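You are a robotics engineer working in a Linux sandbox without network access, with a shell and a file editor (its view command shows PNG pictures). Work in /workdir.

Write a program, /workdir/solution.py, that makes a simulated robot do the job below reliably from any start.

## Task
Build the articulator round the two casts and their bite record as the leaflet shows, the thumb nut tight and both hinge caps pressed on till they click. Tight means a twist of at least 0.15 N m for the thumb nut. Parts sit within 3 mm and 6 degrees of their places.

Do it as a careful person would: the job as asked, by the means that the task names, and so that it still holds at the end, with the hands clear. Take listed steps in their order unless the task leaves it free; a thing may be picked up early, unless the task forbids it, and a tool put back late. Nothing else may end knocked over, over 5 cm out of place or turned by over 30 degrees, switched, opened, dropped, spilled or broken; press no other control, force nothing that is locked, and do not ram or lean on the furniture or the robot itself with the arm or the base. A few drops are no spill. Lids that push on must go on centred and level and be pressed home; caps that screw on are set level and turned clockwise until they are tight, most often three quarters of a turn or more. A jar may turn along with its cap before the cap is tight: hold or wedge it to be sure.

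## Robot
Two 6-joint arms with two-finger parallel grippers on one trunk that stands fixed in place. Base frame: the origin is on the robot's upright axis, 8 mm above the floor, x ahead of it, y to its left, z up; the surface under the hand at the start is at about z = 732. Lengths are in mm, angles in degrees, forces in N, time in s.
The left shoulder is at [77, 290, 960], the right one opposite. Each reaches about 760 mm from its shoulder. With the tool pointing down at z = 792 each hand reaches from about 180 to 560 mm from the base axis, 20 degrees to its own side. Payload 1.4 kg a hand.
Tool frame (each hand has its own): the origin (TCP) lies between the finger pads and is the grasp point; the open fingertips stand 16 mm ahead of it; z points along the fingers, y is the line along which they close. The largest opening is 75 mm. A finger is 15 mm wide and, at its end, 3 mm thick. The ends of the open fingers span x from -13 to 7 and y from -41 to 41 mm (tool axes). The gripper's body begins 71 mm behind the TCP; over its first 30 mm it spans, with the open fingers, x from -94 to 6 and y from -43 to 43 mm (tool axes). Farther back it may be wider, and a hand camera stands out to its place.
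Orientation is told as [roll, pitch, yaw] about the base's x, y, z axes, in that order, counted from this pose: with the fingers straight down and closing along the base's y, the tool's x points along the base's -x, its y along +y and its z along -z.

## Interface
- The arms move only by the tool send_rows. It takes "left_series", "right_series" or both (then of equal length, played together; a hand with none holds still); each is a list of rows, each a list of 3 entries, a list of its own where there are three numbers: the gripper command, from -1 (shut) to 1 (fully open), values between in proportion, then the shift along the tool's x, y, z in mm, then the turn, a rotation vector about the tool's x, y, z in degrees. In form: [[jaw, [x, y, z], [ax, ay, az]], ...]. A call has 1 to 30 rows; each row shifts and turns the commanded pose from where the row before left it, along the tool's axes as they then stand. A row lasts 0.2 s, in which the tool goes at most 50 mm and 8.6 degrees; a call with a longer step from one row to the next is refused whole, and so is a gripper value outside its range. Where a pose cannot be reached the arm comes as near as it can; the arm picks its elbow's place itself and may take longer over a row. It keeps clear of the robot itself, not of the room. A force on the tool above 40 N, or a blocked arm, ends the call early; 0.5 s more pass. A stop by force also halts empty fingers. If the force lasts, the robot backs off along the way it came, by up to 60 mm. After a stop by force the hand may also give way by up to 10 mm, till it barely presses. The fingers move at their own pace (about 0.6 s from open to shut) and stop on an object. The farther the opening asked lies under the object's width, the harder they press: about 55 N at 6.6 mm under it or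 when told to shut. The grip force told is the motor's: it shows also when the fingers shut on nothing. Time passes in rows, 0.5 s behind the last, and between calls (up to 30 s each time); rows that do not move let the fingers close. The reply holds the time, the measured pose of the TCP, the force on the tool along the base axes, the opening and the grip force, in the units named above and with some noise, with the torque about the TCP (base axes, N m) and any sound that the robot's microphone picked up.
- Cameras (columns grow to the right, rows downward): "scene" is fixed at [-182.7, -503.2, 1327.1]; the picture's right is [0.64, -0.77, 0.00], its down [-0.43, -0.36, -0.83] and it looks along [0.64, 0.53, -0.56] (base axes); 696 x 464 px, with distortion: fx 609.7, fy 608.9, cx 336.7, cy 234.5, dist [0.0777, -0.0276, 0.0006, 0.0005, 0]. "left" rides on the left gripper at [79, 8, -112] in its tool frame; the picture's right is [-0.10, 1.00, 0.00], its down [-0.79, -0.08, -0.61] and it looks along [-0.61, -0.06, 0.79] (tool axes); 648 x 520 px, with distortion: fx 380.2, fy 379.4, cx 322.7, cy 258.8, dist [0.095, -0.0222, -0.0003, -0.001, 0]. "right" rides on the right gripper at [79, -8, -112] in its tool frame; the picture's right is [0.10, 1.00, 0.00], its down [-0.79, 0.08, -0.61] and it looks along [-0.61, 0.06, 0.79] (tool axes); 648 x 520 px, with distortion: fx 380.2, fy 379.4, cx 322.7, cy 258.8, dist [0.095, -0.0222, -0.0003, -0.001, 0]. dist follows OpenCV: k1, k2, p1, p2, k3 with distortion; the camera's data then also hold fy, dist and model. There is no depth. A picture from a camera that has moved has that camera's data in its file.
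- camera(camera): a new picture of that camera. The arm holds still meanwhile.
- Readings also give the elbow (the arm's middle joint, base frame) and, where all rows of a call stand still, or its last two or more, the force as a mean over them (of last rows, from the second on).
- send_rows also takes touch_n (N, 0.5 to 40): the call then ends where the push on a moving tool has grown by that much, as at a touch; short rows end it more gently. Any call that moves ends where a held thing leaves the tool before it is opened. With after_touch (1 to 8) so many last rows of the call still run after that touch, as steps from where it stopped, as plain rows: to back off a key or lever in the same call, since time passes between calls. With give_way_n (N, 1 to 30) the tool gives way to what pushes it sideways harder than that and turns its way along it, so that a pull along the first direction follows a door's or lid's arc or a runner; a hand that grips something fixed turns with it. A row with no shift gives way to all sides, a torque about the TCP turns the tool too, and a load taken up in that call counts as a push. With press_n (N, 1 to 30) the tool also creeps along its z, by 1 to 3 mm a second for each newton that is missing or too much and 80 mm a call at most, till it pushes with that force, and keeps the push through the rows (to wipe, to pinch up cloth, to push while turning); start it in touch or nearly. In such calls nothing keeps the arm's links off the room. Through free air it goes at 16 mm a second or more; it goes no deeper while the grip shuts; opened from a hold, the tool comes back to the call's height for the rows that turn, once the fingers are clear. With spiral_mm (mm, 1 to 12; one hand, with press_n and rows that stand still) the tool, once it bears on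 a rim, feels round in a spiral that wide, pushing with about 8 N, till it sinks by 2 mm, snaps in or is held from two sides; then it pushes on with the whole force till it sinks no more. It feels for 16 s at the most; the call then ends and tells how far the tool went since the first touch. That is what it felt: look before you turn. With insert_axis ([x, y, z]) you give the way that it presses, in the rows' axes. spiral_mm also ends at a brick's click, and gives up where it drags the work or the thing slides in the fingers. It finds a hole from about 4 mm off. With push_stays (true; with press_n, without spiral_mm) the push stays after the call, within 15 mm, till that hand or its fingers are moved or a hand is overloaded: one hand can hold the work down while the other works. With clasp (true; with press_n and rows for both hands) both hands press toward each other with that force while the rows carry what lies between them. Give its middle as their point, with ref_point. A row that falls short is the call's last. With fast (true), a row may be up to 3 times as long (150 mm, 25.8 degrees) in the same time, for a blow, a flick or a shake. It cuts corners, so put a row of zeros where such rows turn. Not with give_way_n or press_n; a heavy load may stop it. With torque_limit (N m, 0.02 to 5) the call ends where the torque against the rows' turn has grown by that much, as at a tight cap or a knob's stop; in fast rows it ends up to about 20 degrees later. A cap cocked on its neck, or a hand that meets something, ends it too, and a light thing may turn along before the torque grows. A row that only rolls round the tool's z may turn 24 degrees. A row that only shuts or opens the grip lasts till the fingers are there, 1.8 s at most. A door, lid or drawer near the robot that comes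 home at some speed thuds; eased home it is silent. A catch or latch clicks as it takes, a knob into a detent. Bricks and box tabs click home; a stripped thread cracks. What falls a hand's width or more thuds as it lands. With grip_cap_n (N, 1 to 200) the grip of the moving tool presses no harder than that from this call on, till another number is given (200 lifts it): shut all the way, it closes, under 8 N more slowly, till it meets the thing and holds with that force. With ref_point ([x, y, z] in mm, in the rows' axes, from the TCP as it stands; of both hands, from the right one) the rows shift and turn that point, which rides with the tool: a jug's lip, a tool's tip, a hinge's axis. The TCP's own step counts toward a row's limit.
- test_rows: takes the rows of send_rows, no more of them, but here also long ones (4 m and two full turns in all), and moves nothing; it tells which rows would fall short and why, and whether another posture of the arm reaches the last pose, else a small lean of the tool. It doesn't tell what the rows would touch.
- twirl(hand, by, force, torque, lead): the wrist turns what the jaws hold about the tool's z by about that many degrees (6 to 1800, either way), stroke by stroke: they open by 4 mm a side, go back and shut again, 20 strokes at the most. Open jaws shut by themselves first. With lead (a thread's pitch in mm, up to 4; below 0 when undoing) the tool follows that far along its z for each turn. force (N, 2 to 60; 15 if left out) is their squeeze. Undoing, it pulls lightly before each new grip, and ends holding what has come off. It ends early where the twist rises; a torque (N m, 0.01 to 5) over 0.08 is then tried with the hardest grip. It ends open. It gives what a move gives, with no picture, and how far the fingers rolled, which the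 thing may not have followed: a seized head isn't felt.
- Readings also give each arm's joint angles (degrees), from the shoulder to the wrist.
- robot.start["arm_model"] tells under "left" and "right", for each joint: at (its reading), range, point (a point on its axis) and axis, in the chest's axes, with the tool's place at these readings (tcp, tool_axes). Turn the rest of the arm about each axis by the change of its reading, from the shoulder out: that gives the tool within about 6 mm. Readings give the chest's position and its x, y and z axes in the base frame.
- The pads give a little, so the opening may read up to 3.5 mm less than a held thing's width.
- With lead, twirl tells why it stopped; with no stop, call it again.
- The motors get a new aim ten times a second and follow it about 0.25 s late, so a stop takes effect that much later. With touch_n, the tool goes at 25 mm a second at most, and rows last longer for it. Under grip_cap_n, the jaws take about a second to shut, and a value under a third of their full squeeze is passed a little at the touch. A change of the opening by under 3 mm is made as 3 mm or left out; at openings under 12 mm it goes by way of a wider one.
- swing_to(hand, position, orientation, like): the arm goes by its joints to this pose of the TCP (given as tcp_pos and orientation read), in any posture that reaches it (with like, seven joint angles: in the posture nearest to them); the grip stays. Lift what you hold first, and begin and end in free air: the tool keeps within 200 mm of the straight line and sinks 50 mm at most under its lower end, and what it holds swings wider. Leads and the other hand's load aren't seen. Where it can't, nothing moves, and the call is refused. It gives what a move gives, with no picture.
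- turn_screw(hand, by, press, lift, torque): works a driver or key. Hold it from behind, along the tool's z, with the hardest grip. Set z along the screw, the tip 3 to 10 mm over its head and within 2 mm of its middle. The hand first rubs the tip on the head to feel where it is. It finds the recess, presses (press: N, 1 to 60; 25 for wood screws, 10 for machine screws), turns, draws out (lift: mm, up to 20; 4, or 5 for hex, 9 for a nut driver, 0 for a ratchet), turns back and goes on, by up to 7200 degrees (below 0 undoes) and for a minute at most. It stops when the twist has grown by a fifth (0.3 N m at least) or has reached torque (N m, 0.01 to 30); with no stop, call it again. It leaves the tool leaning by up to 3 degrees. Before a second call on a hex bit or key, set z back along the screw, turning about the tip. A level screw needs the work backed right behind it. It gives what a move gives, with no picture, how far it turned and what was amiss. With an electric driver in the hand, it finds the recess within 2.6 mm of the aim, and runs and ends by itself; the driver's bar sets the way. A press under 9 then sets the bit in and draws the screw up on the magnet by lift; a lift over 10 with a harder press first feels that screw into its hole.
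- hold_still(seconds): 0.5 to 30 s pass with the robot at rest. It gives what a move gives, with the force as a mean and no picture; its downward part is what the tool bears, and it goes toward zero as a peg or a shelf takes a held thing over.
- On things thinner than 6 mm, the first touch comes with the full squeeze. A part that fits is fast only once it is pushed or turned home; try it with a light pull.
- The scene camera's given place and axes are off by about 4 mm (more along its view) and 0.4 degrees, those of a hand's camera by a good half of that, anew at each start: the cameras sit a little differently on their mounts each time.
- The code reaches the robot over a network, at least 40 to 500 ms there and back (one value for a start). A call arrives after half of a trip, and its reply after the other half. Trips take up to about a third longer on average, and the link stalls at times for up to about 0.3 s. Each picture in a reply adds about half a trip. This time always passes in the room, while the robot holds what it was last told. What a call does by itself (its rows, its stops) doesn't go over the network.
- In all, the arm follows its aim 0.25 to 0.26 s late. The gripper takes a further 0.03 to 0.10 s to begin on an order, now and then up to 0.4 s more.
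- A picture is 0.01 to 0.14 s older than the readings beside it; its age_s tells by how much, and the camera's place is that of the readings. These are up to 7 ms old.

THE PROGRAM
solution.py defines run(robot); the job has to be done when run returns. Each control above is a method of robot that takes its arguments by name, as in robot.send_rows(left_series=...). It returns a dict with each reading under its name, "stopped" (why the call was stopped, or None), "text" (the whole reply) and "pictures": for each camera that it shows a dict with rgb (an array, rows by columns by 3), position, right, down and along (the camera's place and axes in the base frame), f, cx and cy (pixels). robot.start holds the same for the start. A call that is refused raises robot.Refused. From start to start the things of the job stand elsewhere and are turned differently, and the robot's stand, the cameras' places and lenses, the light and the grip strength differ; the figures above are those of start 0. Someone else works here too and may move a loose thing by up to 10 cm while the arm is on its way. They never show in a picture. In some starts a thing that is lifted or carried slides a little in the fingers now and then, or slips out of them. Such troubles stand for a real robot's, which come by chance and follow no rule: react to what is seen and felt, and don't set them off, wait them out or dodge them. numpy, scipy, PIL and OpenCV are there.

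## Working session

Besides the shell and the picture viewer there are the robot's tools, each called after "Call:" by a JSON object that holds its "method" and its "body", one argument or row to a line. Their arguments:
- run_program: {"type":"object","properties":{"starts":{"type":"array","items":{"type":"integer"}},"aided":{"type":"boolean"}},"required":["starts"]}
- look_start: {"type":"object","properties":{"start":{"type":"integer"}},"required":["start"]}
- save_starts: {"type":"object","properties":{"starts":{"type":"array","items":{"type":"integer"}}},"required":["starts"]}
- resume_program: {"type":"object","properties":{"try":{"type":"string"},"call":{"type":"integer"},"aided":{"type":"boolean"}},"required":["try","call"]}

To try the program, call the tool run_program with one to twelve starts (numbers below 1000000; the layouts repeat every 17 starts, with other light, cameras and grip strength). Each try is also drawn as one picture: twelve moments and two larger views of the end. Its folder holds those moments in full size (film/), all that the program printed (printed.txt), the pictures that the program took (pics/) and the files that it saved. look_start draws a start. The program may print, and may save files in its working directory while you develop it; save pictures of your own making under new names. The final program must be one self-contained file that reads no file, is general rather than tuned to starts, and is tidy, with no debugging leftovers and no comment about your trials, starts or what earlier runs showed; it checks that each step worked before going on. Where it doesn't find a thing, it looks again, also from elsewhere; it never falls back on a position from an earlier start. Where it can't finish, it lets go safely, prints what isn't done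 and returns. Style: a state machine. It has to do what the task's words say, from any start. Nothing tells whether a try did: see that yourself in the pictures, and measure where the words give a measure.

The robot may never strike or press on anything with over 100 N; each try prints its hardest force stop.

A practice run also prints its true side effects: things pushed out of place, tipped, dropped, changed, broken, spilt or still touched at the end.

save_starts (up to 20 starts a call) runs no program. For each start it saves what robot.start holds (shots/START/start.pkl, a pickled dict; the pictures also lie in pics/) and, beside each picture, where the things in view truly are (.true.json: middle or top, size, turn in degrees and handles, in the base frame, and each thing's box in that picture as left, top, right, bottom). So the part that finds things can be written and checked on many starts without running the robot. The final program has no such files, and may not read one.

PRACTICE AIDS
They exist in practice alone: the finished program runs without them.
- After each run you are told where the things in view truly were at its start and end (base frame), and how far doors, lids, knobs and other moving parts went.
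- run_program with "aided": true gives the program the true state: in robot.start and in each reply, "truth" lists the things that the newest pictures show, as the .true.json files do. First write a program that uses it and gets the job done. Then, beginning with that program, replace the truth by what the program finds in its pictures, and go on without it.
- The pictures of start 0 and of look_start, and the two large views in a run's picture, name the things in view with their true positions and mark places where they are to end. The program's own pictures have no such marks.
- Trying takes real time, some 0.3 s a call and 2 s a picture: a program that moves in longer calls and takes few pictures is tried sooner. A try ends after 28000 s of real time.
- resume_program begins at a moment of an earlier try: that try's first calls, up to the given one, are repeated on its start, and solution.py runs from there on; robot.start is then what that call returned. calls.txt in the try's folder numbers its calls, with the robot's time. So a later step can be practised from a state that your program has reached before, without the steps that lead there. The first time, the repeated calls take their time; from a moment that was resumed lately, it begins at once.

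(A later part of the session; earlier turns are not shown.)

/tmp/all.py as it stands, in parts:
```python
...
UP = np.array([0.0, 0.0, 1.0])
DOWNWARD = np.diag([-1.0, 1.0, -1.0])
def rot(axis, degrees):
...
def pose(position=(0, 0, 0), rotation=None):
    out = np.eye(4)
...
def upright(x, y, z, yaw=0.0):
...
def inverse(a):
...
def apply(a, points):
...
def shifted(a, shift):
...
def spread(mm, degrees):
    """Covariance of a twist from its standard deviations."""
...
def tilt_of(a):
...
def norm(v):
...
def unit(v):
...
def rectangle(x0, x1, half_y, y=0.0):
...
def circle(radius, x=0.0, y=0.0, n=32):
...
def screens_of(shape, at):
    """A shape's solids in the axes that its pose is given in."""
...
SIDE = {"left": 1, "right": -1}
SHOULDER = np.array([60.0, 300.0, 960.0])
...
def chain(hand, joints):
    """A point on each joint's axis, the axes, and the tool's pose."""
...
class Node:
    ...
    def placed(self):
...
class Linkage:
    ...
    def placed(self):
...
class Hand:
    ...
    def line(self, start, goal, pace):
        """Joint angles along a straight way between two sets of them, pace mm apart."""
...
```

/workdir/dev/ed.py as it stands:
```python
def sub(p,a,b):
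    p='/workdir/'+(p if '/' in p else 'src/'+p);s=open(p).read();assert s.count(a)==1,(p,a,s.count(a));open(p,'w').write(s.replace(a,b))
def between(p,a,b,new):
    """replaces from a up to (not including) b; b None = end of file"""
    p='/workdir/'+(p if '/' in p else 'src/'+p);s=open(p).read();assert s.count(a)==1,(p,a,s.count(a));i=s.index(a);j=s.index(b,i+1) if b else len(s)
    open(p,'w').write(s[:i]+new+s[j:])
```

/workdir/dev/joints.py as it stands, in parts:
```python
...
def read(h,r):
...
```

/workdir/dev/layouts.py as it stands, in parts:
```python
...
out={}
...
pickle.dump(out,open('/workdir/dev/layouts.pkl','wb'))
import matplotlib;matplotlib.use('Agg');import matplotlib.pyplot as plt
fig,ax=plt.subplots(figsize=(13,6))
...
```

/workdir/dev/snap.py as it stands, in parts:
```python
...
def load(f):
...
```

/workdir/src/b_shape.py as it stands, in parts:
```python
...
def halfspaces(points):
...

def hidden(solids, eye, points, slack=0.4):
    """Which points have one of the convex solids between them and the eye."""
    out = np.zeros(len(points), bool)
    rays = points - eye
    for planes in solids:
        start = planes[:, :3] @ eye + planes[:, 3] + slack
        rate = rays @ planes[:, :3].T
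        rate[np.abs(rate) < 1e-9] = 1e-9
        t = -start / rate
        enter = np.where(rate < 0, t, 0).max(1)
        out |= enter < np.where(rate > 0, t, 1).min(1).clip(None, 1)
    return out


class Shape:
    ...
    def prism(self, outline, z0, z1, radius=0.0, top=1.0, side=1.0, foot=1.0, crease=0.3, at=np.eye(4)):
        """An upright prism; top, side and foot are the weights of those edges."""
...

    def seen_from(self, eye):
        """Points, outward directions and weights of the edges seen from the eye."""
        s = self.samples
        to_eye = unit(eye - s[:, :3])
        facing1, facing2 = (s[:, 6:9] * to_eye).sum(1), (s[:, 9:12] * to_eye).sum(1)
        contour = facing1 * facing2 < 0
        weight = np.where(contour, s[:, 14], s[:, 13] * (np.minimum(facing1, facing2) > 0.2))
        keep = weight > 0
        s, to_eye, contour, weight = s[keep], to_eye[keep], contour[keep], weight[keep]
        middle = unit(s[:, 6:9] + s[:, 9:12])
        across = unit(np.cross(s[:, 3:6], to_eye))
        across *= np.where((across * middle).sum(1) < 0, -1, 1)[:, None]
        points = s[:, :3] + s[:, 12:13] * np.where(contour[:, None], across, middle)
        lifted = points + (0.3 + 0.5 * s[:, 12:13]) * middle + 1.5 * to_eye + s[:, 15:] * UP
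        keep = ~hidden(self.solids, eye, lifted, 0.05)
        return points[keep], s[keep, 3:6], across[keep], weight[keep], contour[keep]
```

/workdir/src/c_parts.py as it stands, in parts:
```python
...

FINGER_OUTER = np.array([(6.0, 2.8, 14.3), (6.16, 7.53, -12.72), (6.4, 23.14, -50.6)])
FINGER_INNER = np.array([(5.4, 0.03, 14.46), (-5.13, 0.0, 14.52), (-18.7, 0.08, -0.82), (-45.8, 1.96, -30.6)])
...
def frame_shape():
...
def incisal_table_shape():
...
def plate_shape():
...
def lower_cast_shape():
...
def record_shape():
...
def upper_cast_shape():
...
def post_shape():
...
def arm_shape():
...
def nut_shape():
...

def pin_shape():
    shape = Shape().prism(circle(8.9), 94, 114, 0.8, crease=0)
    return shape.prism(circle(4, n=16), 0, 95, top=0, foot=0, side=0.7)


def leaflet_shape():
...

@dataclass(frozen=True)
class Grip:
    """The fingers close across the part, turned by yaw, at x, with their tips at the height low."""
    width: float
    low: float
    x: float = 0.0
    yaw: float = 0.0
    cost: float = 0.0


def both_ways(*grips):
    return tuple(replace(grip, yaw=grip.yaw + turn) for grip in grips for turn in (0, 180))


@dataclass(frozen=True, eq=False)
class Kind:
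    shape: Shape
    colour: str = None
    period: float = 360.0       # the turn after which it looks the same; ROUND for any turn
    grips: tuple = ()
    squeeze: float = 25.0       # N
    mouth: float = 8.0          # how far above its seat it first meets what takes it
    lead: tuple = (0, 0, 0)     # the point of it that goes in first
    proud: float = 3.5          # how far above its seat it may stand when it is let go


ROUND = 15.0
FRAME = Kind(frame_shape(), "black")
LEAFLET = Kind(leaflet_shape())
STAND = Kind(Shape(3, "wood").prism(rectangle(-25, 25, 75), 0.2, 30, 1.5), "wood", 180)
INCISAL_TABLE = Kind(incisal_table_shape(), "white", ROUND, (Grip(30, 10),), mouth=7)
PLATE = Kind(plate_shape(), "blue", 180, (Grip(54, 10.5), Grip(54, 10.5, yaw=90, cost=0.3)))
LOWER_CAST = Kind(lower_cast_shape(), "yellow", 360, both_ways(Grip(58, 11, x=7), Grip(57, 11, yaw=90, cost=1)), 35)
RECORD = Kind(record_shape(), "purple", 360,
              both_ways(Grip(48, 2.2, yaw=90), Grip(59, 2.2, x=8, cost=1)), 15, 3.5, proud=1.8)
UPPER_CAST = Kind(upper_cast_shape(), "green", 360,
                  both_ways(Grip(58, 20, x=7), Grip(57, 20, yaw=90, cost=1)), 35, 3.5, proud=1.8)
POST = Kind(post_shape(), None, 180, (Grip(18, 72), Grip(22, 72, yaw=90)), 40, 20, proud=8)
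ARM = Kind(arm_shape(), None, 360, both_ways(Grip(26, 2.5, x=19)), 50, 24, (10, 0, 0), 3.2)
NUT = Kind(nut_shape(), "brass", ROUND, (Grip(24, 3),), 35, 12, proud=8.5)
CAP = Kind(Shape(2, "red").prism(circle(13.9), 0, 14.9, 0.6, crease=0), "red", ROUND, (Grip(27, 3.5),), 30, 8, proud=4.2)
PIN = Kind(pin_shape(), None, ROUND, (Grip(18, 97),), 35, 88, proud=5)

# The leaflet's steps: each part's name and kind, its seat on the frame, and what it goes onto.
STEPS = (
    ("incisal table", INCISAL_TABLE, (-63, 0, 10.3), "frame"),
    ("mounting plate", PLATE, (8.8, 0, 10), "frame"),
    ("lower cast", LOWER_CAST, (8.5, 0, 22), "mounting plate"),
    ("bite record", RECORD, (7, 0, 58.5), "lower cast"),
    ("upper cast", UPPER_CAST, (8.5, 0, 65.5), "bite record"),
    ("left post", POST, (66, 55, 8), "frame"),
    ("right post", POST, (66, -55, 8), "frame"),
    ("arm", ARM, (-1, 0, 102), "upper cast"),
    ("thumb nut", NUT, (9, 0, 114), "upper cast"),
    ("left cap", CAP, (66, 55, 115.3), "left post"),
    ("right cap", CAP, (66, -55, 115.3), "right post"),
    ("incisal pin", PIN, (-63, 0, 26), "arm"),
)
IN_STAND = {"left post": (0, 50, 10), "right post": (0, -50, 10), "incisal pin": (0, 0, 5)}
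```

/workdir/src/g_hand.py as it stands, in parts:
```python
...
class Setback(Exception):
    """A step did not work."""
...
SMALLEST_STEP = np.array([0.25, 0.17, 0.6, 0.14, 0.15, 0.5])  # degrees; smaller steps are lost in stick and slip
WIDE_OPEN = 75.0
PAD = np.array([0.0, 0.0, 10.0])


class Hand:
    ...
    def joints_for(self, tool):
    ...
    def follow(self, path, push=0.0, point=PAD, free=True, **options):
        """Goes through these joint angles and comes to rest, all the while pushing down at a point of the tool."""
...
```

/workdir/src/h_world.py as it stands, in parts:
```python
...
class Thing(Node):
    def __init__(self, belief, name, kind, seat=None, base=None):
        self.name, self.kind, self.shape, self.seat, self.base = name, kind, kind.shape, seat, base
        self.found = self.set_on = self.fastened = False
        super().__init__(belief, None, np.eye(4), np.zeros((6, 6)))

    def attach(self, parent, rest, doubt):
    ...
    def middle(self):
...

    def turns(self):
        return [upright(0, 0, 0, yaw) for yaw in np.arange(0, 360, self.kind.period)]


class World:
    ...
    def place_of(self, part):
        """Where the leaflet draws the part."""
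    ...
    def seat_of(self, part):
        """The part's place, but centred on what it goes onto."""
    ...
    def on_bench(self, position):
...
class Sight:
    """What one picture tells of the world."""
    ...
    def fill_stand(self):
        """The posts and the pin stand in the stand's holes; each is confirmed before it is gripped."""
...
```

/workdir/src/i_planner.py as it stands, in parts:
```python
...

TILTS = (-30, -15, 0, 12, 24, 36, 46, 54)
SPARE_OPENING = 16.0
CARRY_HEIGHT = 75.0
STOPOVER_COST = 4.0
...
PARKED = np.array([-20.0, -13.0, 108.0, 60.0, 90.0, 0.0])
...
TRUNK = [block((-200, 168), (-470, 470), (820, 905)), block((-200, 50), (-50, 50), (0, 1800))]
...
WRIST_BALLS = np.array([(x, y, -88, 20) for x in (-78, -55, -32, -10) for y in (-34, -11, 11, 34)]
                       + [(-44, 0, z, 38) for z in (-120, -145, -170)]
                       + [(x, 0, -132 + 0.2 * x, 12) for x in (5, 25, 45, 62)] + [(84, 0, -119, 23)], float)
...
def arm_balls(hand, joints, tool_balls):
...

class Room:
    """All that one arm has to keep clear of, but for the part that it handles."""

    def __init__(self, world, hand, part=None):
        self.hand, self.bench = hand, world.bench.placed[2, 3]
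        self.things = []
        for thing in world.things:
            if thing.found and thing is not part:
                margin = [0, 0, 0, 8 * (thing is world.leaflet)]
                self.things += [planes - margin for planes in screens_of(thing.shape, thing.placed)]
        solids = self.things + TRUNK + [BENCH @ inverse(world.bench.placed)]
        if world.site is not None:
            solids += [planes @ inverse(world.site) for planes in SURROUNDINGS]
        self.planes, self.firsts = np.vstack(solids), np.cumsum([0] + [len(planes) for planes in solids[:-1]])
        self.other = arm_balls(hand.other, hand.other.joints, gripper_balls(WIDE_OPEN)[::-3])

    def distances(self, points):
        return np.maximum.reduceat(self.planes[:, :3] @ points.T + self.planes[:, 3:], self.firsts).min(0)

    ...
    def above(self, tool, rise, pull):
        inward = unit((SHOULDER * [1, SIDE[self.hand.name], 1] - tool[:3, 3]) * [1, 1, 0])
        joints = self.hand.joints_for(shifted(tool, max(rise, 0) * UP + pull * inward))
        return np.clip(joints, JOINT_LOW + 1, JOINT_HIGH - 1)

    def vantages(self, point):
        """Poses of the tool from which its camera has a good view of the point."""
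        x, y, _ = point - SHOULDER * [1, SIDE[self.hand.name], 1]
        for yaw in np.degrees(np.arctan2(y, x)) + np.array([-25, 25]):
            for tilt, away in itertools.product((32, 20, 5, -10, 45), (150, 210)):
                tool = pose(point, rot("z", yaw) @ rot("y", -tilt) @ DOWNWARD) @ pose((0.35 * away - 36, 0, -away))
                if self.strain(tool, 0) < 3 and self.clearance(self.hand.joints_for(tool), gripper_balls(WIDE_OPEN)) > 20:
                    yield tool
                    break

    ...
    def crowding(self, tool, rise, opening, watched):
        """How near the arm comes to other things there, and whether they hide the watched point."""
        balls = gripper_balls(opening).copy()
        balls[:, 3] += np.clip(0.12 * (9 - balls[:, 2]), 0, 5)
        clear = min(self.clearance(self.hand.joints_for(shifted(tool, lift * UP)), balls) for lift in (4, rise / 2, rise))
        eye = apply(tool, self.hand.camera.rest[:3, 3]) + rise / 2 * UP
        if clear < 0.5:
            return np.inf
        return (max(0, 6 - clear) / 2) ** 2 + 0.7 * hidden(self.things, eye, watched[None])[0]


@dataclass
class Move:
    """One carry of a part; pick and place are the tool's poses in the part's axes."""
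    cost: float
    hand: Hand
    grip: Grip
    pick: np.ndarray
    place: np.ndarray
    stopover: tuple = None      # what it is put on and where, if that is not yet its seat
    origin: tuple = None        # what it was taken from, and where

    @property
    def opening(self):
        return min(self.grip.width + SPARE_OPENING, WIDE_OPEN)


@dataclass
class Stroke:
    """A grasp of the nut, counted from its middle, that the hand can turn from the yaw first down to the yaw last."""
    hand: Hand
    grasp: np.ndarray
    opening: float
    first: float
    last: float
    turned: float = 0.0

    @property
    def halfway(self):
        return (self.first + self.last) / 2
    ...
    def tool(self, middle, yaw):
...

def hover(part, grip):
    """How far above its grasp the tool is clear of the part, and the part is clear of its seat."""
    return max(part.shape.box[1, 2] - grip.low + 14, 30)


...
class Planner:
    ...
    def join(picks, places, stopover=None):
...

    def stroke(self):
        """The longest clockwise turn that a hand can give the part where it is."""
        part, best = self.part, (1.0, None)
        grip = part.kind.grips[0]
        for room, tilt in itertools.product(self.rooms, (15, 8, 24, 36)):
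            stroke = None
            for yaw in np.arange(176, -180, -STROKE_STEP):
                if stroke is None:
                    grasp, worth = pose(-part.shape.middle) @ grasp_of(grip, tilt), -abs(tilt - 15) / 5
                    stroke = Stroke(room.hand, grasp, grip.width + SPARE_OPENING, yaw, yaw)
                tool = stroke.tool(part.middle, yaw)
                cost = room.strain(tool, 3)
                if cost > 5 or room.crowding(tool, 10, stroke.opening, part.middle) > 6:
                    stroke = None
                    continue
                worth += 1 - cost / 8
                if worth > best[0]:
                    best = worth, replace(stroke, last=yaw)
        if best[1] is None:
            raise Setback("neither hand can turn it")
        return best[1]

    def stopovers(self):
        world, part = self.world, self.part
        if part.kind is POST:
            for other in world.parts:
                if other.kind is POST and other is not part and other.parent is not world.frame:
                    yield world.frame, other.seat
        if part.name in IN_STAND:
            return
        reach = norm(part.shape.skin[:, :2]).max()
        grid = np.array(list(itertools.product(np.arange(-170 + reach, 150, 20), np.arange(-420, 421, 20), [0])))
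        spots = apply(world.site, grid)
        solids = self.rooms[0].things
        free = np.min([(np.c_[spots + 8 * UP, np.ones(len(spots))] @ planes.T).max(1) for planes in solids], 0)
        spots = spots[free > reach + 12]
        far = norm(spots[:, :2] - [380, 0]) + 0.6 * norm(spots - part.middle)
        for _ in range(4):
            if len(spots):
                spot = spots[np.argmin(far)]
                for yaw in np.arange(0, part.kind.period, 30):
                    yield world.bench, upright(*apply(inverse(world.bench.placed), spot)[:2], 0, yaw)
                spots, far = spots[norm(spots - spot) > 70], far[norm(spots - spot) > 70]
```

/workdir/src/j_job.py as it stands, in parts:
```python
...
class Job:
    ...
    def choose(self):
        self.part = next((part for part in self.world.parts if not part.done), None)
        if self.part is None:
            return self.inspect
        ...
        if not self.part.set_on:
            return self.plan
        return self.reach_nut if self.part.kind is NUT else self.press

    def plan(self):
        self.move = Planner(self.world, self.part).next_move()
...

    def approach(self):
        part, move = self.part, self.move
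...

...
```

```bash
cd /workdir/dev && python3 - <<'E'
s=open('layouts.py').read()
s=s[:s.index('import matplotlib')]+'''im=np.full((560,1100,3),255,np.uint8)
for v in range(-500,501,100): cv2.line(im,(550+v,0),(550+v,560),(220,220,220));cv2.line(im,(0,330+v),(1100,330+v),(220,220,220))
cv2.rectangle(im,(550-74,330-84),(550+74,330+84),(0,0,0))
for n,T in out.items():
    f=T['articulator frame'][0];F=upright(*f['centre'],f['yaw']+90);print(n,f['centre'],f['yaw'],len(T.get('hinge cap',[])),[(apply(inverse(F),t['centre'])[:2].round().tolist(),t['yaw']-f['yaw']) for k in('post stand','articulator leaflet') for t in T.get(k,[])])
    for k,c in {'incisal table':(200,200,0),'mounting plate':(255,0,0),'yellow lower cast':(0,220,220),'bite record':(200,0,200),'green upper cast':(0,160,0),'articulator arm':(0,0,0),'hinge cap':(0,0,255),'thumb nut':(0,140,255),'post stand':(40,80,130)}.items():
        for t in T.get(k,[]):
            p=apply(inverse(F),t['centre']);q=(int(550-p[1]),int(330-p[0]));cv2.circle(im,q,5,c,-1);cv2.putText(im,str(n),(q[0]+5,q[1]),0,.35,(0,0,0))
cv2.imwrite('/tmp/l.png',im)
'''
open('layouts.py','w').write(s)
E
python3 layouts.py; cd ..; grep -n -B12 -A8 "look #227" runs/025_start13/log.txt | cut -c1-200
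```

```text
0 [402.0, 94.0, 746.0] -90.0 2 [([143.0, -307.0], -12.0), ([251.0, 1.0], 0.0)]
1 [462.0, 57.0, 752.0] -90.0 2 [([96.0, -244.0], -11.0), ([249.0, 0.0], 0.0)]
2 [447.0, -7.0, 758.0] -94.0 2 [([136.0, -319.0], 0.0), ([251.0, 3.0], -1.0)]
3 [529.0, 44.0, 761.0] -97.0 2 [([41.0, -184.0], 0.0), ([242.0, -12.0], 0.0)]
4 [450.0, 104.0, 755.0] -91.0 2 [([110.0, -310.0], 11.0), ([248.0, 7.0], 0.0)]
5 [457.0, 44.0, 749.0] -88.0 2 [([102.0, -267.0], 5.0), ([244.0, 91.0], 0.0)]
6 [430.0, 2.0, 751.0] -90.0 2 [([107.0, -264.0], -1.0), ([251.0, -1.0], 0.0)]
7 [450.0, 63.0, 745.0] -86.0 2 [([101.0, -266.0], -9.0), ([251.0, -1.0], 0.0)]
8 [471.0, 34.0, 760.0] -94.0 2 [([127.0, -307.0], -13.0), ([243.0, 47.0], -1.0)]
9 [410.0, 91.0, 753.0] -91.0 2 [([106.0, -292.0], 2.0), ([255.0, 125.0], 0.0)]
10 [453.0, 136.0, 755.0] -89.0 2 [([171.0, -309.0], 10.0), ([251.0, -2.0], 0.0)]
11 [419.0, 173.0, 749.0] -91.0 2 [([89.0, -289.0], 0.0), ([243.0, 6.0], 2.0)]
12 [443.0, 149.0, 752.0] -93.0 2 [([145.0, -324.0], -2.0), ([218.0, 66.0], -4.0)]
13 [455.0, 97.0, 758.0] -90.0 2 [([114.0, -315.0], 9.0), ([248.0, -10.0], 0.0)]
14 [409.0, 42.0, 757.0] -91.0 2 [([107.0, -332.0], -1.0), ([254.0, -19.0], 0.0)]
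15 [459.0, 132.0, 753.0] -94.0 2 [([141.0, -318.0], -10.0), ([244.0, 5.0], 3.0)]
16 [535.0, 101.0, 749.0] -86.0 2 [([105.0, -252.0], 5.0)]
388-    follow #219 r 6 [ 558. -169.  895.] q [15. 34. 84. 27. 93.  3.] err [ 0.02 -0.46  0.41 -0.18  0.09  0.15] load [-0.05  0.3  -0.22 -0.09  0.09 -0.06] fr [0.26 1.01 0.81 0.81 0.69 0.69]
389-  look #220 p55 r 0.3s llea 80/39, ssta 97/24, lpos 80/72, rpos 84/60, lcap 99/47, ipin 96/72
390-      surprise left post [-0.04 -0.13 -0.27  0.03 -0.01  0.19]
391-GRIP left post #220 t=420 cpu=28
392-    follow #221 r 9 [ 558. -169.  844.] q [15. 38. 89. 18. 93.  3.] err [ 0.09  0.04 -0.09  0.17  0.06 -0.11] load [-0.05  0.28 -0.17 -0.18  0.09 -0.03] fr [0.26 1.01 0.83 0.83 0.69 0.68]
393-  look #222 p56 r 0.5s llea 78/27, ssta 98/37, lpos 75/93, rpos 81/67, lcap 94/100, ipin 93/85
394-      surprise left post [-0.39 -0.35  0.28 -0.04 -0.09 -0.02]
395-    creep #223 [-0.3 -0.3 -4.7  0.2 -0.2 -0.1] -> [-1.1 -0.5 -1.7  0.1  0.4 -0.1] dq [ 0.11  0.08  0.94 -1.61  0.03  0.04] F [0.2 0.2 0.9]
396-    creep #224 [-1.1 -0.5 -1.7  0.1  0.4 -0.1] -> [-0.4 -0.4 -1.3  0.1  0.3 -0.1] dq [-0.05 -0.02  0.01  0.21 -0.01 -0.02] F [-1.5 -0.6 -0.6]
397-    jaws #225 (0, 40) 17.70 32.8 F [-1.3  0.1 -0.1]
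398-LIFT left post #225 t=431 cpu=29
399-    follow #226 r 7 [ 556. -169.  869.] q [15. 36. 86. 24. 93.  3.] err [-0.04  0.99  0.62 -0.64 -0.05 -0.05] load [-0.05 -0.21 -0.53  0.29  0.09 -0.03] fr [0.26 1.17 0.91 0.91 0.69 0.68]
400:  look #227 p57 r 0.6s llea 54/31, ssta 98/31, lpos 83/86, rpos 80/80, lcap 94/100, ipin 90/85
401-      surprise left post [  1.4    0.81 -13.1    0.5   -1.11   0.28]
402-      to target [  36.98 -210.9    17.26    0.36   -0.08    8.65]
403-CARRY left post #227 t=434 cpu=30
404-    follow #228 r 6 [ 496. -187.  921.] q [15. 20. 98. 29. 93.  3.] err [-0.13 -0.09 -0.14  0.98 -0.09 -0.13] load [-0.05 -0.16 -0.45 -0.25  0.09 -0.03] fr [0.26 1.16 0.94 0.76 0.69 0.68]
405-    follow #229 r 9 [470.   6. 923.] q [ 41.  38.  70.  46. 111.  32.] err [ 0.04 -0.21 -0.03  0.13 -0.51 -0.24] load [-0.07 -0.04 -0.44 -0.32  0.37  0.11] fr [0.25 1.19 0.93 0.74 0.76 0.72]
406-    follow #230 r 8 [518.  42. 887.] q [ 40.  57.  43.  53. 111.  32.] err [-0.03 -0.18  0.39 -0.11 -0.02  0.06] load [-0.06  0.05 -0.65 -0.26  0.37  0.09] fr [0.25 1.21 0.99 0.76 0.76 0.72]
407-  look #231 p58 r 0.7s llea 92/58, ucas 87/48, lpos 85/88, lcap 91/68, rcap 83/34
408-      surprise left post [ 0.2  -0.03  0.04 -0.02 -0.16  0.02]
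```

View /tmp/l.png

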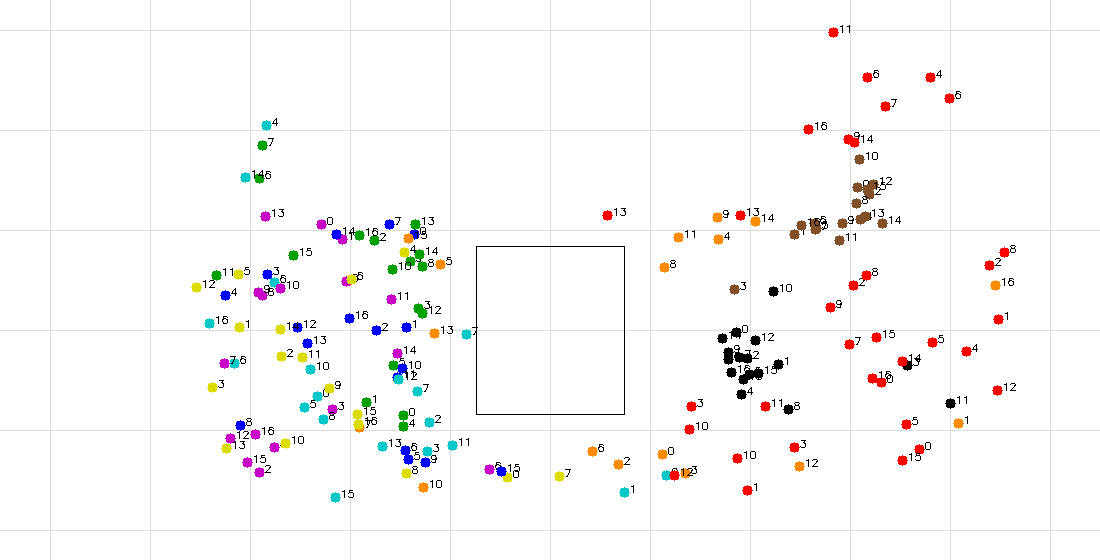

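```bash
cd /workdir && cp -r src bak/src_d && cd dev && python3 - <<'E'
from ed import *
# ---- shapes
sub('b_shape.py','''    def seen_from(self, eye):''','''    def lying(self, rotation):
        """The pose in which the shape, turned so, touches a level top with its middle over the origin."""
        x, y, _ = rotation @ self.middle
        return pose((-x, -y, -(np.vstack(self.corners) @ rotation[2]).min()), rotation)

    @functools.cached_property
    def footings(self):
        """The outward directions of the faces that it can rest on without tipping, the steadiest first."""
        centre = np.average([corners.mean(0) for corners in self.corners], 0,
                            [ConvexHull(corners).volume for corners in self.corners])
        planes = halfspaces(np.vstack(self.corners))
        heights = -planes @ np.r_[centre, 1]
        feet = np.c_[centre + heights[:, None] * planes[:, :3], np.ones(len(planes))]
        return [planes[i, :3] for i in np.argsort(heights) if (planes @ feet[i]).max() < 0.002]

    def seen_from(self, eye):''')
between('c_parts.py','@dataclass(frozen=True)\nclass Grip','def both_ways','''@dataclass(frozen=True)
class Grip:
    """The fingers close across the part, turned by yaw, at x, on a band round the height level; their tips go down to low."""
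    width: float
    level: float
    low: float
    x: float = 0.0
    yaw: float = 0.0
    cost: float = 0.0

    @property
    def opening(self):
        return min(self.width + SPARE_OPENING, WIDE_OPEN)


''')
between('c_parts.py','    proud: float = 3.5','# The leaflet\'s steps','''    proud: float = 3.5          # how far above its seat it may stand when it is let go
    reversible: bool = False    # whether it is the same upside down

    @functools.cached_property
    def stances(self):
        """The different ways in which it can lie on the bench, upright first."""
        turns = [rot("z", yaw) @ rot("x", flip) for yaw in np.arange(0, 360, self.period)
                 for flip in ((0, 180) if self.reversible else (0,))]
        downs = [-UP]
        for down in self.shape.footings:
            if cdist([turn @ down for turn in turns], downs).min() > 0.15:
                downs.append(down)
        return [self.shape.lying(rot("y", np.degrees(np.arccos(-z))) @ rot("z", -np.degrees(np.arctan2(y, x))))
                for x, y, z in downs]


ROUND = 15.0
FRAME = Kind(frame_shape(), "black")
LEAFLET = Kind(leaflet_shape())
STAND = Kind(Shape(3, "wood").prism(rectangle(-25, 25, 75), 0.2, 30, 1.5), "wood", 180)
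INCISAL_TABLE = Kind(incisal_table_shape(), "white", ROUND, (Grip(30, 14.5, 10),), mouth=7)
PLATE = Kind(plate_shape(), "blue", 180, (Grip(54, 14, 10.5), Grip(54, 14, 10.5, yaw=90, cost=0.3)))
LOWER_CAST = Kind(lower_cast_shape(), "yellow", 360, both_ways(Grip(58, 16, 11, x=7), Grip(57, 16, 11, yaw=90, cost=1)), 35)
RECORD = Kind(record_shape(), "purple", 360, both_ways(Grip(48, 5.5, 2.2, yaw=90), Grip(59, 5.5, 2.2, x=8, cost=1)),
              15, 3.5, proud=1.8, reversible=True)
UPPER_CAST = Kind(upper_cast_shape(), "green", 360, both_ways(Grip(58, 26, 20, x=7), Grip(57, 26, 20, yaw=90, cost=1)),
                  35, 3.5, proud=1.8)
POST = Kind(post_shape(), None, 180, (Grip(18, 78, 72), Grip(22, 78, 72, yaw=90)), 40, 20, proud=8)
ARM = Kind(arm_shape(), None, 360, both_ways(Grip(26, 6, 2.5, x=19)), 50, 24, (10, 0, 0), 3.2, reversible=True)
NUT = Kind(nut_shape(), "brass", ROUND, (Grip(24, 7, 3),), 35, 12, proud=8.5, reversible=True)
CAP = Kind(cap_shape(), "red", ROUND, (Grip(27, 7.5, 3.5),), 30, 8, proud=4.2)
PIN = Kind(pin_shape(), None, ROUND, (Grip(18, 104, 97),), 35, 88, proud=5)

''')
sub('c_parts.py','def pin_shape','''def cap_shape():
    return Shape(2, "red").prism(circle(13.9), 0, 14.9, 0.6, crease=0)


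def pin_shape''')
sub('b_shape.py','FINGER_OUTER =','WIDE_OPEN, SPARE_OPENING = 75.0, 16.0\nPAD = np.array([0.0, 0.0, 10.0])\nFINGER_OUTER =')
sub('g_hand.py','WIDE_OPEN = 75.0\nPAD = np.array([0.0, 0.0, 10.0])\n','')
# ---- planner
sub('i_planner.py','''TILTS = (-30, -15, 0, 12, 24, 36, 46, 54)
SPARE_OPENING = 16.0
''','''TILTS = [quarter + tilt for quarter in (-180, -90, 0, 90) for tilt in (0, 12, 24, 36, 44, 49, 54, 66, 78)]
''')
between('i_planner.py','class Room:','        solids = self.things + TRUNK','''class Room:
    """All that one arm has to keep clear of: the things but for those left out, and the parts to come at their places."""

    def __init__(self, world, hand, left_out=(), to_come=()):
        self.hand, self.bench = hand, world.bench.placed[2, 3]
        self.things = [planes for part in to_come for planes in screens_of(part.shape, world.place_of(part))]
        for thing in world.things:
            if thing.found and thing not in left_out:
                margin = [0, 0, 0, 8 * (thing is world.leaflet)]
                self.things += [planes - margin for planes in screens_of(thing.shape, thing.placed)]
''')
between('i_planner.py','''        return (max(0, 6 - clear) / 2) ** 2''','@dataclass\nclass Stroke','''        return (max(0, 6 - clear) / 2) ** 2 + 0.7 * hidden(self.things, eye, watched[None])[0]

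    def cost(self, tool, rise, opening):
        strain = self.strain(tool, rise)
        return strain if strain == np.inf else strain + self.crowding(tool, rise, opening, apply(tool, PAD))


@dataclass
class Move:
    """One carry of a part; pick and place are the tool's poses in the part's axes."""
    cost: float
    hand: Hand
    grip: Grip
    tilt: float
    pick: np.ndarray
    place: np.ndarray
    stopover: tuple = None      # what it is put on and where, if that is not yet its seat
    origin: tuple = None        # what it was taken from, and where


@dataclass
class Drag:
    """The shut fingers' tips bear on a spot of the part, counted from its middle, and draw it along the bench."""
    cost: float
    hand: Hand
    attitude: np.ndarray
    spot: np.ndarray
    shift: np.ndarray


''')
between('i_planner.py','def hover(','    def stroke(self)','''def top_of(shape, at):
    return apply(at, np.vstack(shape.corners))[:, 2].max()


def hover(shape, at, tool):
    """How far above a grasp the tool is clear of the shape."""
    return max(top_of(shape, at) - apply(tool, PAD)[2] + 20, 30)


@functools.lru_cache(maxsize=None)
def grasp_of(grip, tilt):
    """The tool's pose in the part's axes, with the fingers leaning away from the camera by the tilt."""
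    cosine, sine = np.cos(np.radians(tilt)), np.sin(np.radians(tilt))
    above_level = grip.low + 5.5 * abs(cosine) + 6 * abs(sine) - grip.level
    pad = upright(grip.x, 0, grip.level + np.clip(2 * cosine, -1, 1) * above_level, grip.yaw)
    return pad @ pose(rotation=rot("y", -tilt) @ DOWNWARD) @ pose(-PAD)


def slant(tool):
    """The cost of a grasp that is not straight from above, with the fingers side by side."""
    lean, heel = 180 - tilt_of(tool), np.degrees(np.arcsin(min(abs(tool[2, 1]), 1)))
    return (lean / 50) ** 2 + (heel / 15) ** 2 if lean < 60 and heel < 30 else np.inf


def fingertip(attitude):
    """The lowest point of the shut fingers, in the tool's axes."""
    return np.r_[np.tanh(-8 * attitude[2, :2]) * [5.5, 2.8], 15.5]


def touching(attitude, point):
    return pose(point, attitude) @ pose(-fingertip(attitude))


def cheapest(holds):
    return min((cost for cost, _ in holds.values()), default=np.inf)


class Planner:
    def __init__(self, world, part, left_out=(), to_come=()):
        self.world, self.part = world, part
        self.rooms = [Room(world, hand, [part, *left_out], to_come) for hand in world.hands]
        for room in self.rooms:
            room.other = arm_balls(room.hand.other, PARKED, WRIST_BALLS)

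    def holds(self, at, mouth=0.0):
        """For each hand, grip and tilt that will do for the part at that pose: the cost and the grasp."""
        part, table, watched = self.part, {}, apply(at, self.part.shape.middle)
        turns = part.turns(np.degrees(np.arctan2(at[2, 1], at[2, 0])) if part.kind.period == ROUND else 0)
        for grip, tilt in itertools.product(part.kind.grips, TILTS):
            tools = [tool for tool in at @ turns @ grasp_of(grip, tilt) if tool[2, 2] < 0 and slant(tool) < np.inf]
            for room in self.rooms if tools else ():
                rise, key, best = max(hover(part.shape, at, tools[0]), mouth + 15), (room.hand, grip, tilt), np.inf
                strains = [room.strain(tool, rise) + slant(tool) + grip.cost / 2 + part.mishaps[key] for tool in tools]
                for i in np.argsort(strains):
                    if strains[i] >= best:
                        break
                    cost = strains[i] + room.crowding(tools[i], rise, grip.opening, watched)
                    if cost < best:
                        best, table[key] = cost, (cost, inverse(at) @ tools[i])
        return table

    @functools.cached_property
    def picks(self):
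        return self.holds(self.part.placed)

    def next_move(self, picks=None):
        """The first move of the cheapest way to the seat. Given picks of its own, the part only goes aside."""
        def best_move(holds, onward):
            moves = [Move(cost + onward[key][0], *key, grasp, *onward[key][1:])
                     for key, (cost, grasp) in holds.items() if key in onward]
            return min(moves, key=lambda move: move.cost, default=None)

        def cheaper(*moves):
            return min(filter(None, moves), key=lambda move: move.cost, default=None)

        to_seat, to_stopover, stops = self.holds(self.world.seat_of(self.part), self.part.kind.mouth), {}, []
        move = None if picks else best_move(self.picks, to_seat)
        picks = picks or self.picks
        for tried, stopovers in enumerate(self.stopovers(self.stances) if picks else ()):
            if move and move.cost < STOPOVER_COST + 2 + 5 * tried:
                break
            stops += [(stop, self.holds(stop[0].placed @ stop[1], 20)) for stop in stopovers]
            for stop, holds in stops * 4:
                then = cheaper(best_move(holds, to_seat), best_move(holds, to_stopover))
                for key, (cost, grasp) in holds.items() if then else ():
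                    cost += STOPOVER_COST + then.cost
                    if cost < to_stopover.get(key, [np.inf])[0]:
                        to_stopover[key] = cost, grasp, stop
            move = cheaper(move, best_move(picks, to_stopover))
        return move

    def resting_place(self, move):
        """Where the held part can be put down as it now lies in the fingers: best where it came from."""
        part, room = self.part, self.rooms[self.world.hands.index(move.hand)]
        as_held = [part.shape.lying(part.placed[:3, :3])]
        for parent, rest in itertools.chain([move.origin], *self.stopovers(self.stances), *self.stopovers(as_held)):
            if room.cost(parent.placed @ rest @ inverse(part.rest), 20, move.grip.opening) < 12:
                return parent, rest
        return move.origin

    @property
    def stances(self):
        """Only a fallen part is put down other than upright; the posts and the pin would not stand by themselves."""
        stances = self.part.kind.stances
        if self.part.name in IN_STAND:
            return [stance for stance in stances if 45 < tilt_of(stance) < 135]
        return [stance for stance in stances if tilt_of(stance) < tilt_of(self.part.placed) + 25]

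    def stopovers(self, stances):
        """For one free spot after the other, the ways in which the part can be put down there."""
        world, part = self.world, self.part
        for other in world.parts:
            if other.kind is part.kind is POST and other is not part and other.parent is not world.frame:
                yield [(world.frame, other.seat)]
        reach = max(norm(apply(stance, part.shape.skin)[:, :2]).max() for stance in stances)
        grid = np.array(list(itertools.product(np.arange(-170 + reach, 150, 20), np.arange(-420, 421, 20), [8])))
        spots = apply(world.site, grid)
        free = outside(self.rooms[0].things, spots) - reach
        far = norm(spots[:, :2] - [400, 0]) + 0.6 * norm(spots - part.middle) - 3 * np.minimum(free, 25 + 50 * (len(stances) > 1))
        far[free < 12] = np.inf
        for _ in range(5):
            if far.min() < np.inf:
                spot = spots[np.argmin(far)]
                far[norm(spots - spot) < 80] = np.inf
                yield [(world.bench, upright(*apply(inverse(world.bench.placed), spot)[:2], 0, yaw) @ stance) for stance in stances
                       for yaw in np.arange(0, part.kind.period if abs(stance[2, 2]) > 0.999 else 360, 30)]

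    def drag(self):
        """The easiest way to draw the part to where it can be gripped."""
        part, drags = self.part, []
        skin = apply(part.placed, part.shape.skin)
        for heading in range(0, 360, 20):
            way = rot("z", heading)[:, 0]
            for length in range(10, 121, 10):
                if outside(self.rooms[0].things, skin + length * way).min() < 1 or not self.world.on_bench(part.middle + 2 * length * way):
                    break
                if length % 40 == 0 and cheapest(self.holds(shifted(part.placed, (length - 10) * way))) < 12:
                    drags += self.drags(length * way)
                    break
        return min(drags, key=lambda drag: drag.cost, default=None)

    def drags(self, shift):
        part = self.part
        spot = (top_of(part.shape, part.placed) - part.middle[2]) * UP
        for room, swing, lean, roll in itertools.product(self.rooms, (-50, -25, 0, 25, 50), (10, 25, 40, 48, 55), range(-90, 91, 30)):
            attitude = rot("z", room.bearing(part.middle) + swing) @ rot("y", -lean) @ rot("z", roll) @ DOWNWARD
            cost = norm(shift) / 20
            for share in (0, 1, 0.5):
                if cost < np.inf:
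                    cost += room.cost(touching(attitude, part.middle + spot + share * shift), 16, 0)
            if cost < np.inf:
                yield Drag(cost, room.hand, attitude, spot, shift)

''')
between('i_planner.py','\n    def stopovers(self):',None,'')
sub('i_planner.py','grip.width + SPARE_OPENING, yaw, yaw)','grip.opening, yaw, yaw)')
sub('i_planner.py','''    def vantages(self, point):
        """Poses of the tool from which its camera has a good view of the point."""
        x, y, _ = point - SHOULDER * [1, SIDE[self.hand.name], 1]
        for yaw in np.degrees(np.arctan2(y, x)) + np.array([-25, 25]):''','''    def bearing(self, point):
        x, y, _ = point - SHOULDER * [1, SIDE[self.hand.name], 1]
        return np.degrees(np.arctan2(y, x))

    def vantages(self, point):
        """Poses of the tool from which its camera has a good view of the point."""
        for yaw in self.bearing(point) + np.array([-25, 25]):''')
sub('i_planner.py','''        inward = unit((SHOULDER * [1, SIDE[self.hand.name], 1] - tool[:3, 3]) * [1, 1, 0])
        joints = self.hand.joints_for(shifted(tool, max(rise, 0) * UP + pull * inward))''','''        joints = self.hand.joints_for(shifted(tool, rot("z", self.bearing(tool[:3, 3])) @ [-pull, 0, max(rise, 0)]))''')
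sub('b_shape.py','def hidden(','''def outside(solids, points):
    """How far, at least, each point is from the convex solids."""
    return np.min([(points @ planes[:, :3].T + planes[:, 3]).max(-1) for planes in solids], 0, initial=np.inf)


def hidden(''')
sub('h_world.py','''    def turns(self):
        return [upright(0, 0, 0, yaw) for yaw in np.arange(0, 360, self.kind.period)]''','''    def turns(self, first=0.0):
        return np.array([upright(0, 0, 0, first + yaw) for yaw in np.arange(0, 360, self.kind.period)])''')
sub('h_world.py','''        self.found = self.set_on = self.fastened = False
''','''        self.found = self.set_on = self.fastened = False
        self.mishaps = collections.Counter()
''')
E
cat > plan_test.py <<'E'
"""python3 plan_test.py N... (0-16 real layouts, >=100 synthetic)"""
from lib import *
NAMES={'articulator frame':['frame'],'articulator leaflet':['leaflet'],'post stand':['stand'],'incisal table':['incisal table'],'mounting plate':['mounting plate'],'yellow lower cast':['lower cast'],'bite record':['bite record'],'green upper cast':['upper cast'],'articulator arm':['arm'],'thumb nut':['thumb nut'],'hinge cap':['left cap','right cap']}
LAY=pickle.load(open('/workdir/dev/layouts.pkl','rb'))
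class Fake:
    start=pickle.load(open('/workdir/shots/0/start.pkl','rb'))
def poses(n):
    if n<17:
        P={nm:upright(*x['centre'][:2],0,x['yaw']+90) for k,names in NAMES.items() for x,nm in zip(LAY[n].get(k,[]),names)}
        P.setdefault('leaflet',P['frame']@pose((245,0,0)));return P,LAY[n]['articulator frame'][0]['centre'][2]-14
    r=np.random.default_rng(n);P,tz=poses(r.integers(17));F=P['frame']=P['frame']@upright(*r.normal(0,(15,25)),0,r.normal(0,2))
    def rel(nm): Q=poses(r.integers(17))[0];return inverse(Q['frame'])@Q[nm]
    kinds={s[0]:s[1] for s in STEPS};kinds.update(frame=FRAME,leaflet=LEAFLET,stand=STAND)
    out={'frame':F,'leaflet':F@rel('leaflet')}
    for nm in ['stand','arm','upper cast','lower cast','mounting plate','bite record','incisal table','left cap','right cap','thumb nut']:
        for _ in range(2000):
            src=r.choice(['left cap','right cap','thumb nut','incisal table']) if kinds[nm].period==ROUND and r.random()<.4 else nm
            a=F@rel(src);a=shifted(a,np.r_[r.normal(0,25,2),0])@upright(0,0,0,r.normal(0,5) if nm=='stand' else r.uniform(0,360))
            sk=apply(a,kinds[nm].shape.skin);sk[:,2]=12;loc=apply(inverse(F),sk)
            d=min(norm(a[:2,3]-[60,s*300]) for s in(1,-1))
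            if outside([p for k,b in out.items() for p in screens_of(kinds[k].shape,b)],sk).min()>22 and loc[:,0].min()>-185 and loc[:,1].min()>-470 and loc[:,1].max()<390 and loc[:,0].max()<315 and d<(615 if nm=='stand' else 720): break
        out[nm]=a
    return out,tz
def make(n):
    w=World(Fake());P,tz=poses(n);w.bench.rest=pose((0,0,tz))
    for nm,a in P.items(): t=w.named[nm];t.attach(w.bench,a,spread(1,1));t.found=True
    w.site=w.frame.placed;w.fill_stand() if hasattr(w,'fill_stand') else Sight(w,w.left,None).fill_stand()
    for h in w.hands: h.linkage.follow(PARKED.copy())
    return w
def short(p): return p.name.split()[0][0]+p.name.split()[-1][:3]
def play(w,p,m):
    h=m.hand;s='%s:%s%.0f/%.0f'%(short(p),h.name[0],m.tilt,m.cost)
    dest=m.stopover[0].placed@m.stopover[1] if m.stopover else w.seat_of(p)
    try:
        if np.abs(h.other.joints-PARKED).max()>1: Room(w,h.other).way(PARKED)
    except Setback: s+='(NOPARK)'
    h.other.linkage.follow(PARKED.copy())
    try:
        h.reply=dict(h.reply);h.reply[h.name+'_finger_gap']=m.grip.opening
        t=p.placed@m.pick;g=h.joints_for(shifted(t,hover(p.shape,p.placed,t)*UP));Room(w,h).way(g);h.linkage.follow(h.joints_for(shifted(t,(40 if p.parent is w.stand else 25)*UP)))
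    except Setback as e: s+='(NOWAY1)'
    try:
        p.attach(h.tool,inverse(m.place),spread(1,1));h.reply[h.name+'_finger_gap']=m.grip.width
        g=h.joints_for(shifted(dest@m.place,((0 if m.stopover and m.stopover[0] is w.bench else p.kind.mouth)+15)*UP));Room(w,h,[p]).way(g,p)
    except Setback as e: s+='(NOWAY2)'
    h.linkage.follow(h.joints_for(shifted(dest@m.place,hover(p.shape,dest,dest@m.place)*UP)));h.reply[h.name+'_finger_gap']=m.grip.opening
    p.attach(*(m.stopover or (w.frame,p.seat)),spread(1,1));p.set_on=p.fastened=not m.stopover
    return s+('>t%.0f'%tilt_of(dest) if m.stopover else '')
def job(w,upto=None):
    j=Job.__new__(Job);j.world=w;out=[];j.setbacks=collections.Counter()
    for _ in range(30):
        p=j.part=next((p for p in w.parts[:upto] if not p.done),None)
        if not p: break
        state=j.look_ahead
        try:
            while state.__name__ not in('approach','draw'): state=state()
            if state==j.draw: d=j.drag;out.append('DRAG %s %s/%.0f'%(short(p),d.shift[:2].round(),d.cost));p.rest=shifted(p.rest,d.shift)
            else: out.append(play(w,j.part,j.move))
            if p.kind is NUT and p.done: s=Planner(w,p).stroke();out.append('s%.0f'%(s.first-s.last))
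        except Setback as e:
            out.append('FAIL %s %s'%(short(p),p.middle[:2].round()));p.attach(w.frame,p.seat,spread(1,1));p.set_on=p.fastened=True
    return out
if __name__=='__main__':
  for n in map(int,sys.argv[1:]):
    w=make(n);t0=time.time();print(n,w.frame.placed[:2,3].round(),' '.join(job(w)),'%.0fs'%(time.time()-t0),flush=True)
E
python3 - <<'E'
from ed import *
between('j_job.py','    def plan(self):','    def approach(self)','''    def look_ahead(self):
        """A loose part that the growing articulator would wall in is put aside beforehand."""
        world = self.world
        for i, part in enumerate(world.parts):
            if part.found and part.parent is world.bench and part is not self.part:
                later = Planner(world, part, to_come=world.parts[:i])
                if cheapest(later.picks) > 12:
                    picks = Planner(world, part).picks
                    self.move = cheapest(picks) < cheapest(later.picks) - 6 and later.next_move(picks)
                    if self.move:
                        self.part = part
                        return self.approach
        return self.plan

    def plan(self):
        self.move = Planner(self.world, self.part).next_move()
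        return self.approach if self.move else self.make_room

    def make_room(self):
        """No grasp serves: the part is drawn to where one does, or else a part that is in the way is put aside."""
        world, part = self.world, self.part
        self.drag = Planner(world, part).drag()
        if self.drag:
            return self.draw
        loose = [other for other in world.parts if other.found and not other.set_on and other is not part]
        for other in sorted(loose, key=lambda other: norm(other.middle - part.middle))[:3]:
            without = Planner(world, part, [other])
            if without.picks or without.drag():
                planner = Planner(world, other)
                self.move = planner.picks and planner.next_move(planner.picks)
                if self.move:
                    self.part = other
                    return self.approach
        raise Setback("no grasp takes it to its seat")

    def draw(self):
        pass

''')
sub('j_job.py','''            return self.plan
        return self.reach_nut''','''            return self.look_ahead
        return self.reach_nut''')
E
python3 - <<'E'
from lib import *
for n,k,_,_ in STEPS: print(n,[(round(tilt_of(s)),round(np.degrees(np.arctan2(-s[2,1],-s[2,0]))),round(apply(s,k.shape.middle)[2])) for s in k.stances])
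E
(python3 plan_test.py 0 1 2 3 4 5 6 7 8 > /tmp/a.txt & python3 plan_test.py 9 10 11 12 13 14 15 16 > /tmp/b.txt; wait); cat /tmp/a.txt /tmp/b.txt
```

```text
incisal table [(0, -180, 11), (180, 180, 11), (90, -174, 15), (48, -75, 14)]
mounting plate [(0, -180, 10), (180, 0, 10), (90, -90, 27), (90, 180, 27)]
lower cast [(0, -180, 20), (180, -180, 20), (90, -162, 27), (90, 162, 27), (108, 162, 27), (108, -162, 27), (90, -115, 27), (90, 115, 27), (107, -115, 27), (107, 115, 27), (124, 0, 26), (90, 0, 28)]
bite record [(0, -180, 6), (90, -180, 24), (90, 148, 24), (90, -118, 24), (90, 0, 24)]
upper cast [(0, -180, 30), (90, -162, 27), (90, 162, 27), (73, 162, 30), (73, -162, 30), (90, 115, 27), (90, -115, 27), (74, -115, 29), (74, 115, 29), (136, 162, 23), (136, -162, 23), (136, -115, 23), (136, 115, 23), (58, 0, 31), (90, 0, 29), (138, -3, 25)]
left post [(0, -180, 56), (90, -90, 9), (90, 0, 11), (180, 0, 56)]
right post [(0, -180, 56), (90, -90, 9), (90, 0, 11), (180, 0, 56)]
arm [(0, -180, 6), (90, -111, 39), (90, 0, 75), (90, -180, 75)]
thumb nut [(0, -180, 7), (90, -174, 12)]
left cap [(0, -180, 7), (180, 180, 7), (90, -174, 14)]
right cap [(0, -180, 7), (180, 180, 7), (90, -174, 14)]
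incisal pin [(0, -180, 57), (87, 174, 7), (180, 0, 57)]Traceback (most recent call last):
  File "<stdin>", line 74, in <module>
  File "/workdir/dev/ed.py", line 2, in sub
    p='/workdir/'+(p if '/' in p else 'src/'+p);s=open(p).read();assert s.count(a)==1,(p,a,s.count(a));open(p,'w').write(s.replace(a,b))
                                                                        ^^^^^^^^^^^^^
AssertionError: ('/workdir/src/b_shape.py', 'FINGER_OUTER =', 0)
Traceback (most recent call last):
  File "/workdir/dev/plan_test.py", line 65, in <module>
    w=make(n);t0=time.time();print(n,w.frame.placed[:2,3].round(),' '.join(job(w)),'%.0fs'%(time.time()-t0),flush=True)
                                                                           ~~~^^^
  File "/workdir/dev/plan_test.py", line 56, in job
    while state.__name__ not in('approach','draw'): state=state()
                                                          ~~~~~^^
  File "/workdir/dev/../src/j_job.py", line 207, in look_ahead
    later = Planner(world, part, to_come=world.parts[:i])
TypeError: Planner.__init__() got an unexpected keyword argument 'to_come'
Traceback (most recent call last):
  File "/workdir/dev/plan_test.py", line 65, in <module>
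    w=make(n);t0=time.time();print(n,w.frame.placed[:2,3].round(),' '.join(job(w)),'%.0fs'%(time.time()-t0),flush=True)
                                                                           ~~~^^^
  File "/workdir/dev/plan_test.py", line 56, in job
    while state.__name__ not in('approach','draw'): state=state()
                                                          ~~~~~^^
  File "/workdir/dev/../src/j_job.py", line 207, in look_ahead
    later = Planner(world, part, to_come=world.parts[:i])
TypeError: Planner.__init__() got an unexpected keyword argument 'to_come'
```

```bash
ls -t /tmp/bash_jobs.$UID/ | head -3; d=/tmp/bash_jobs.$UID/$(ls -t /tmp/bash_jobs.$UID/ | sed -n 2p); ls -la $d; grep -rl "def fingertip" /tmp --include='*' 2>/dev/null | head
```

```text
c78a5c73f710
total 12
drwx------ 3 agent agent 4096 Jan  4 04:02 .
drwxrwxrwt 6 root  root  4096 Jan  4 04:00 ..
drwx------ 2 agent agent 4096 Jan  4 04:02 c78a5c73f710
```

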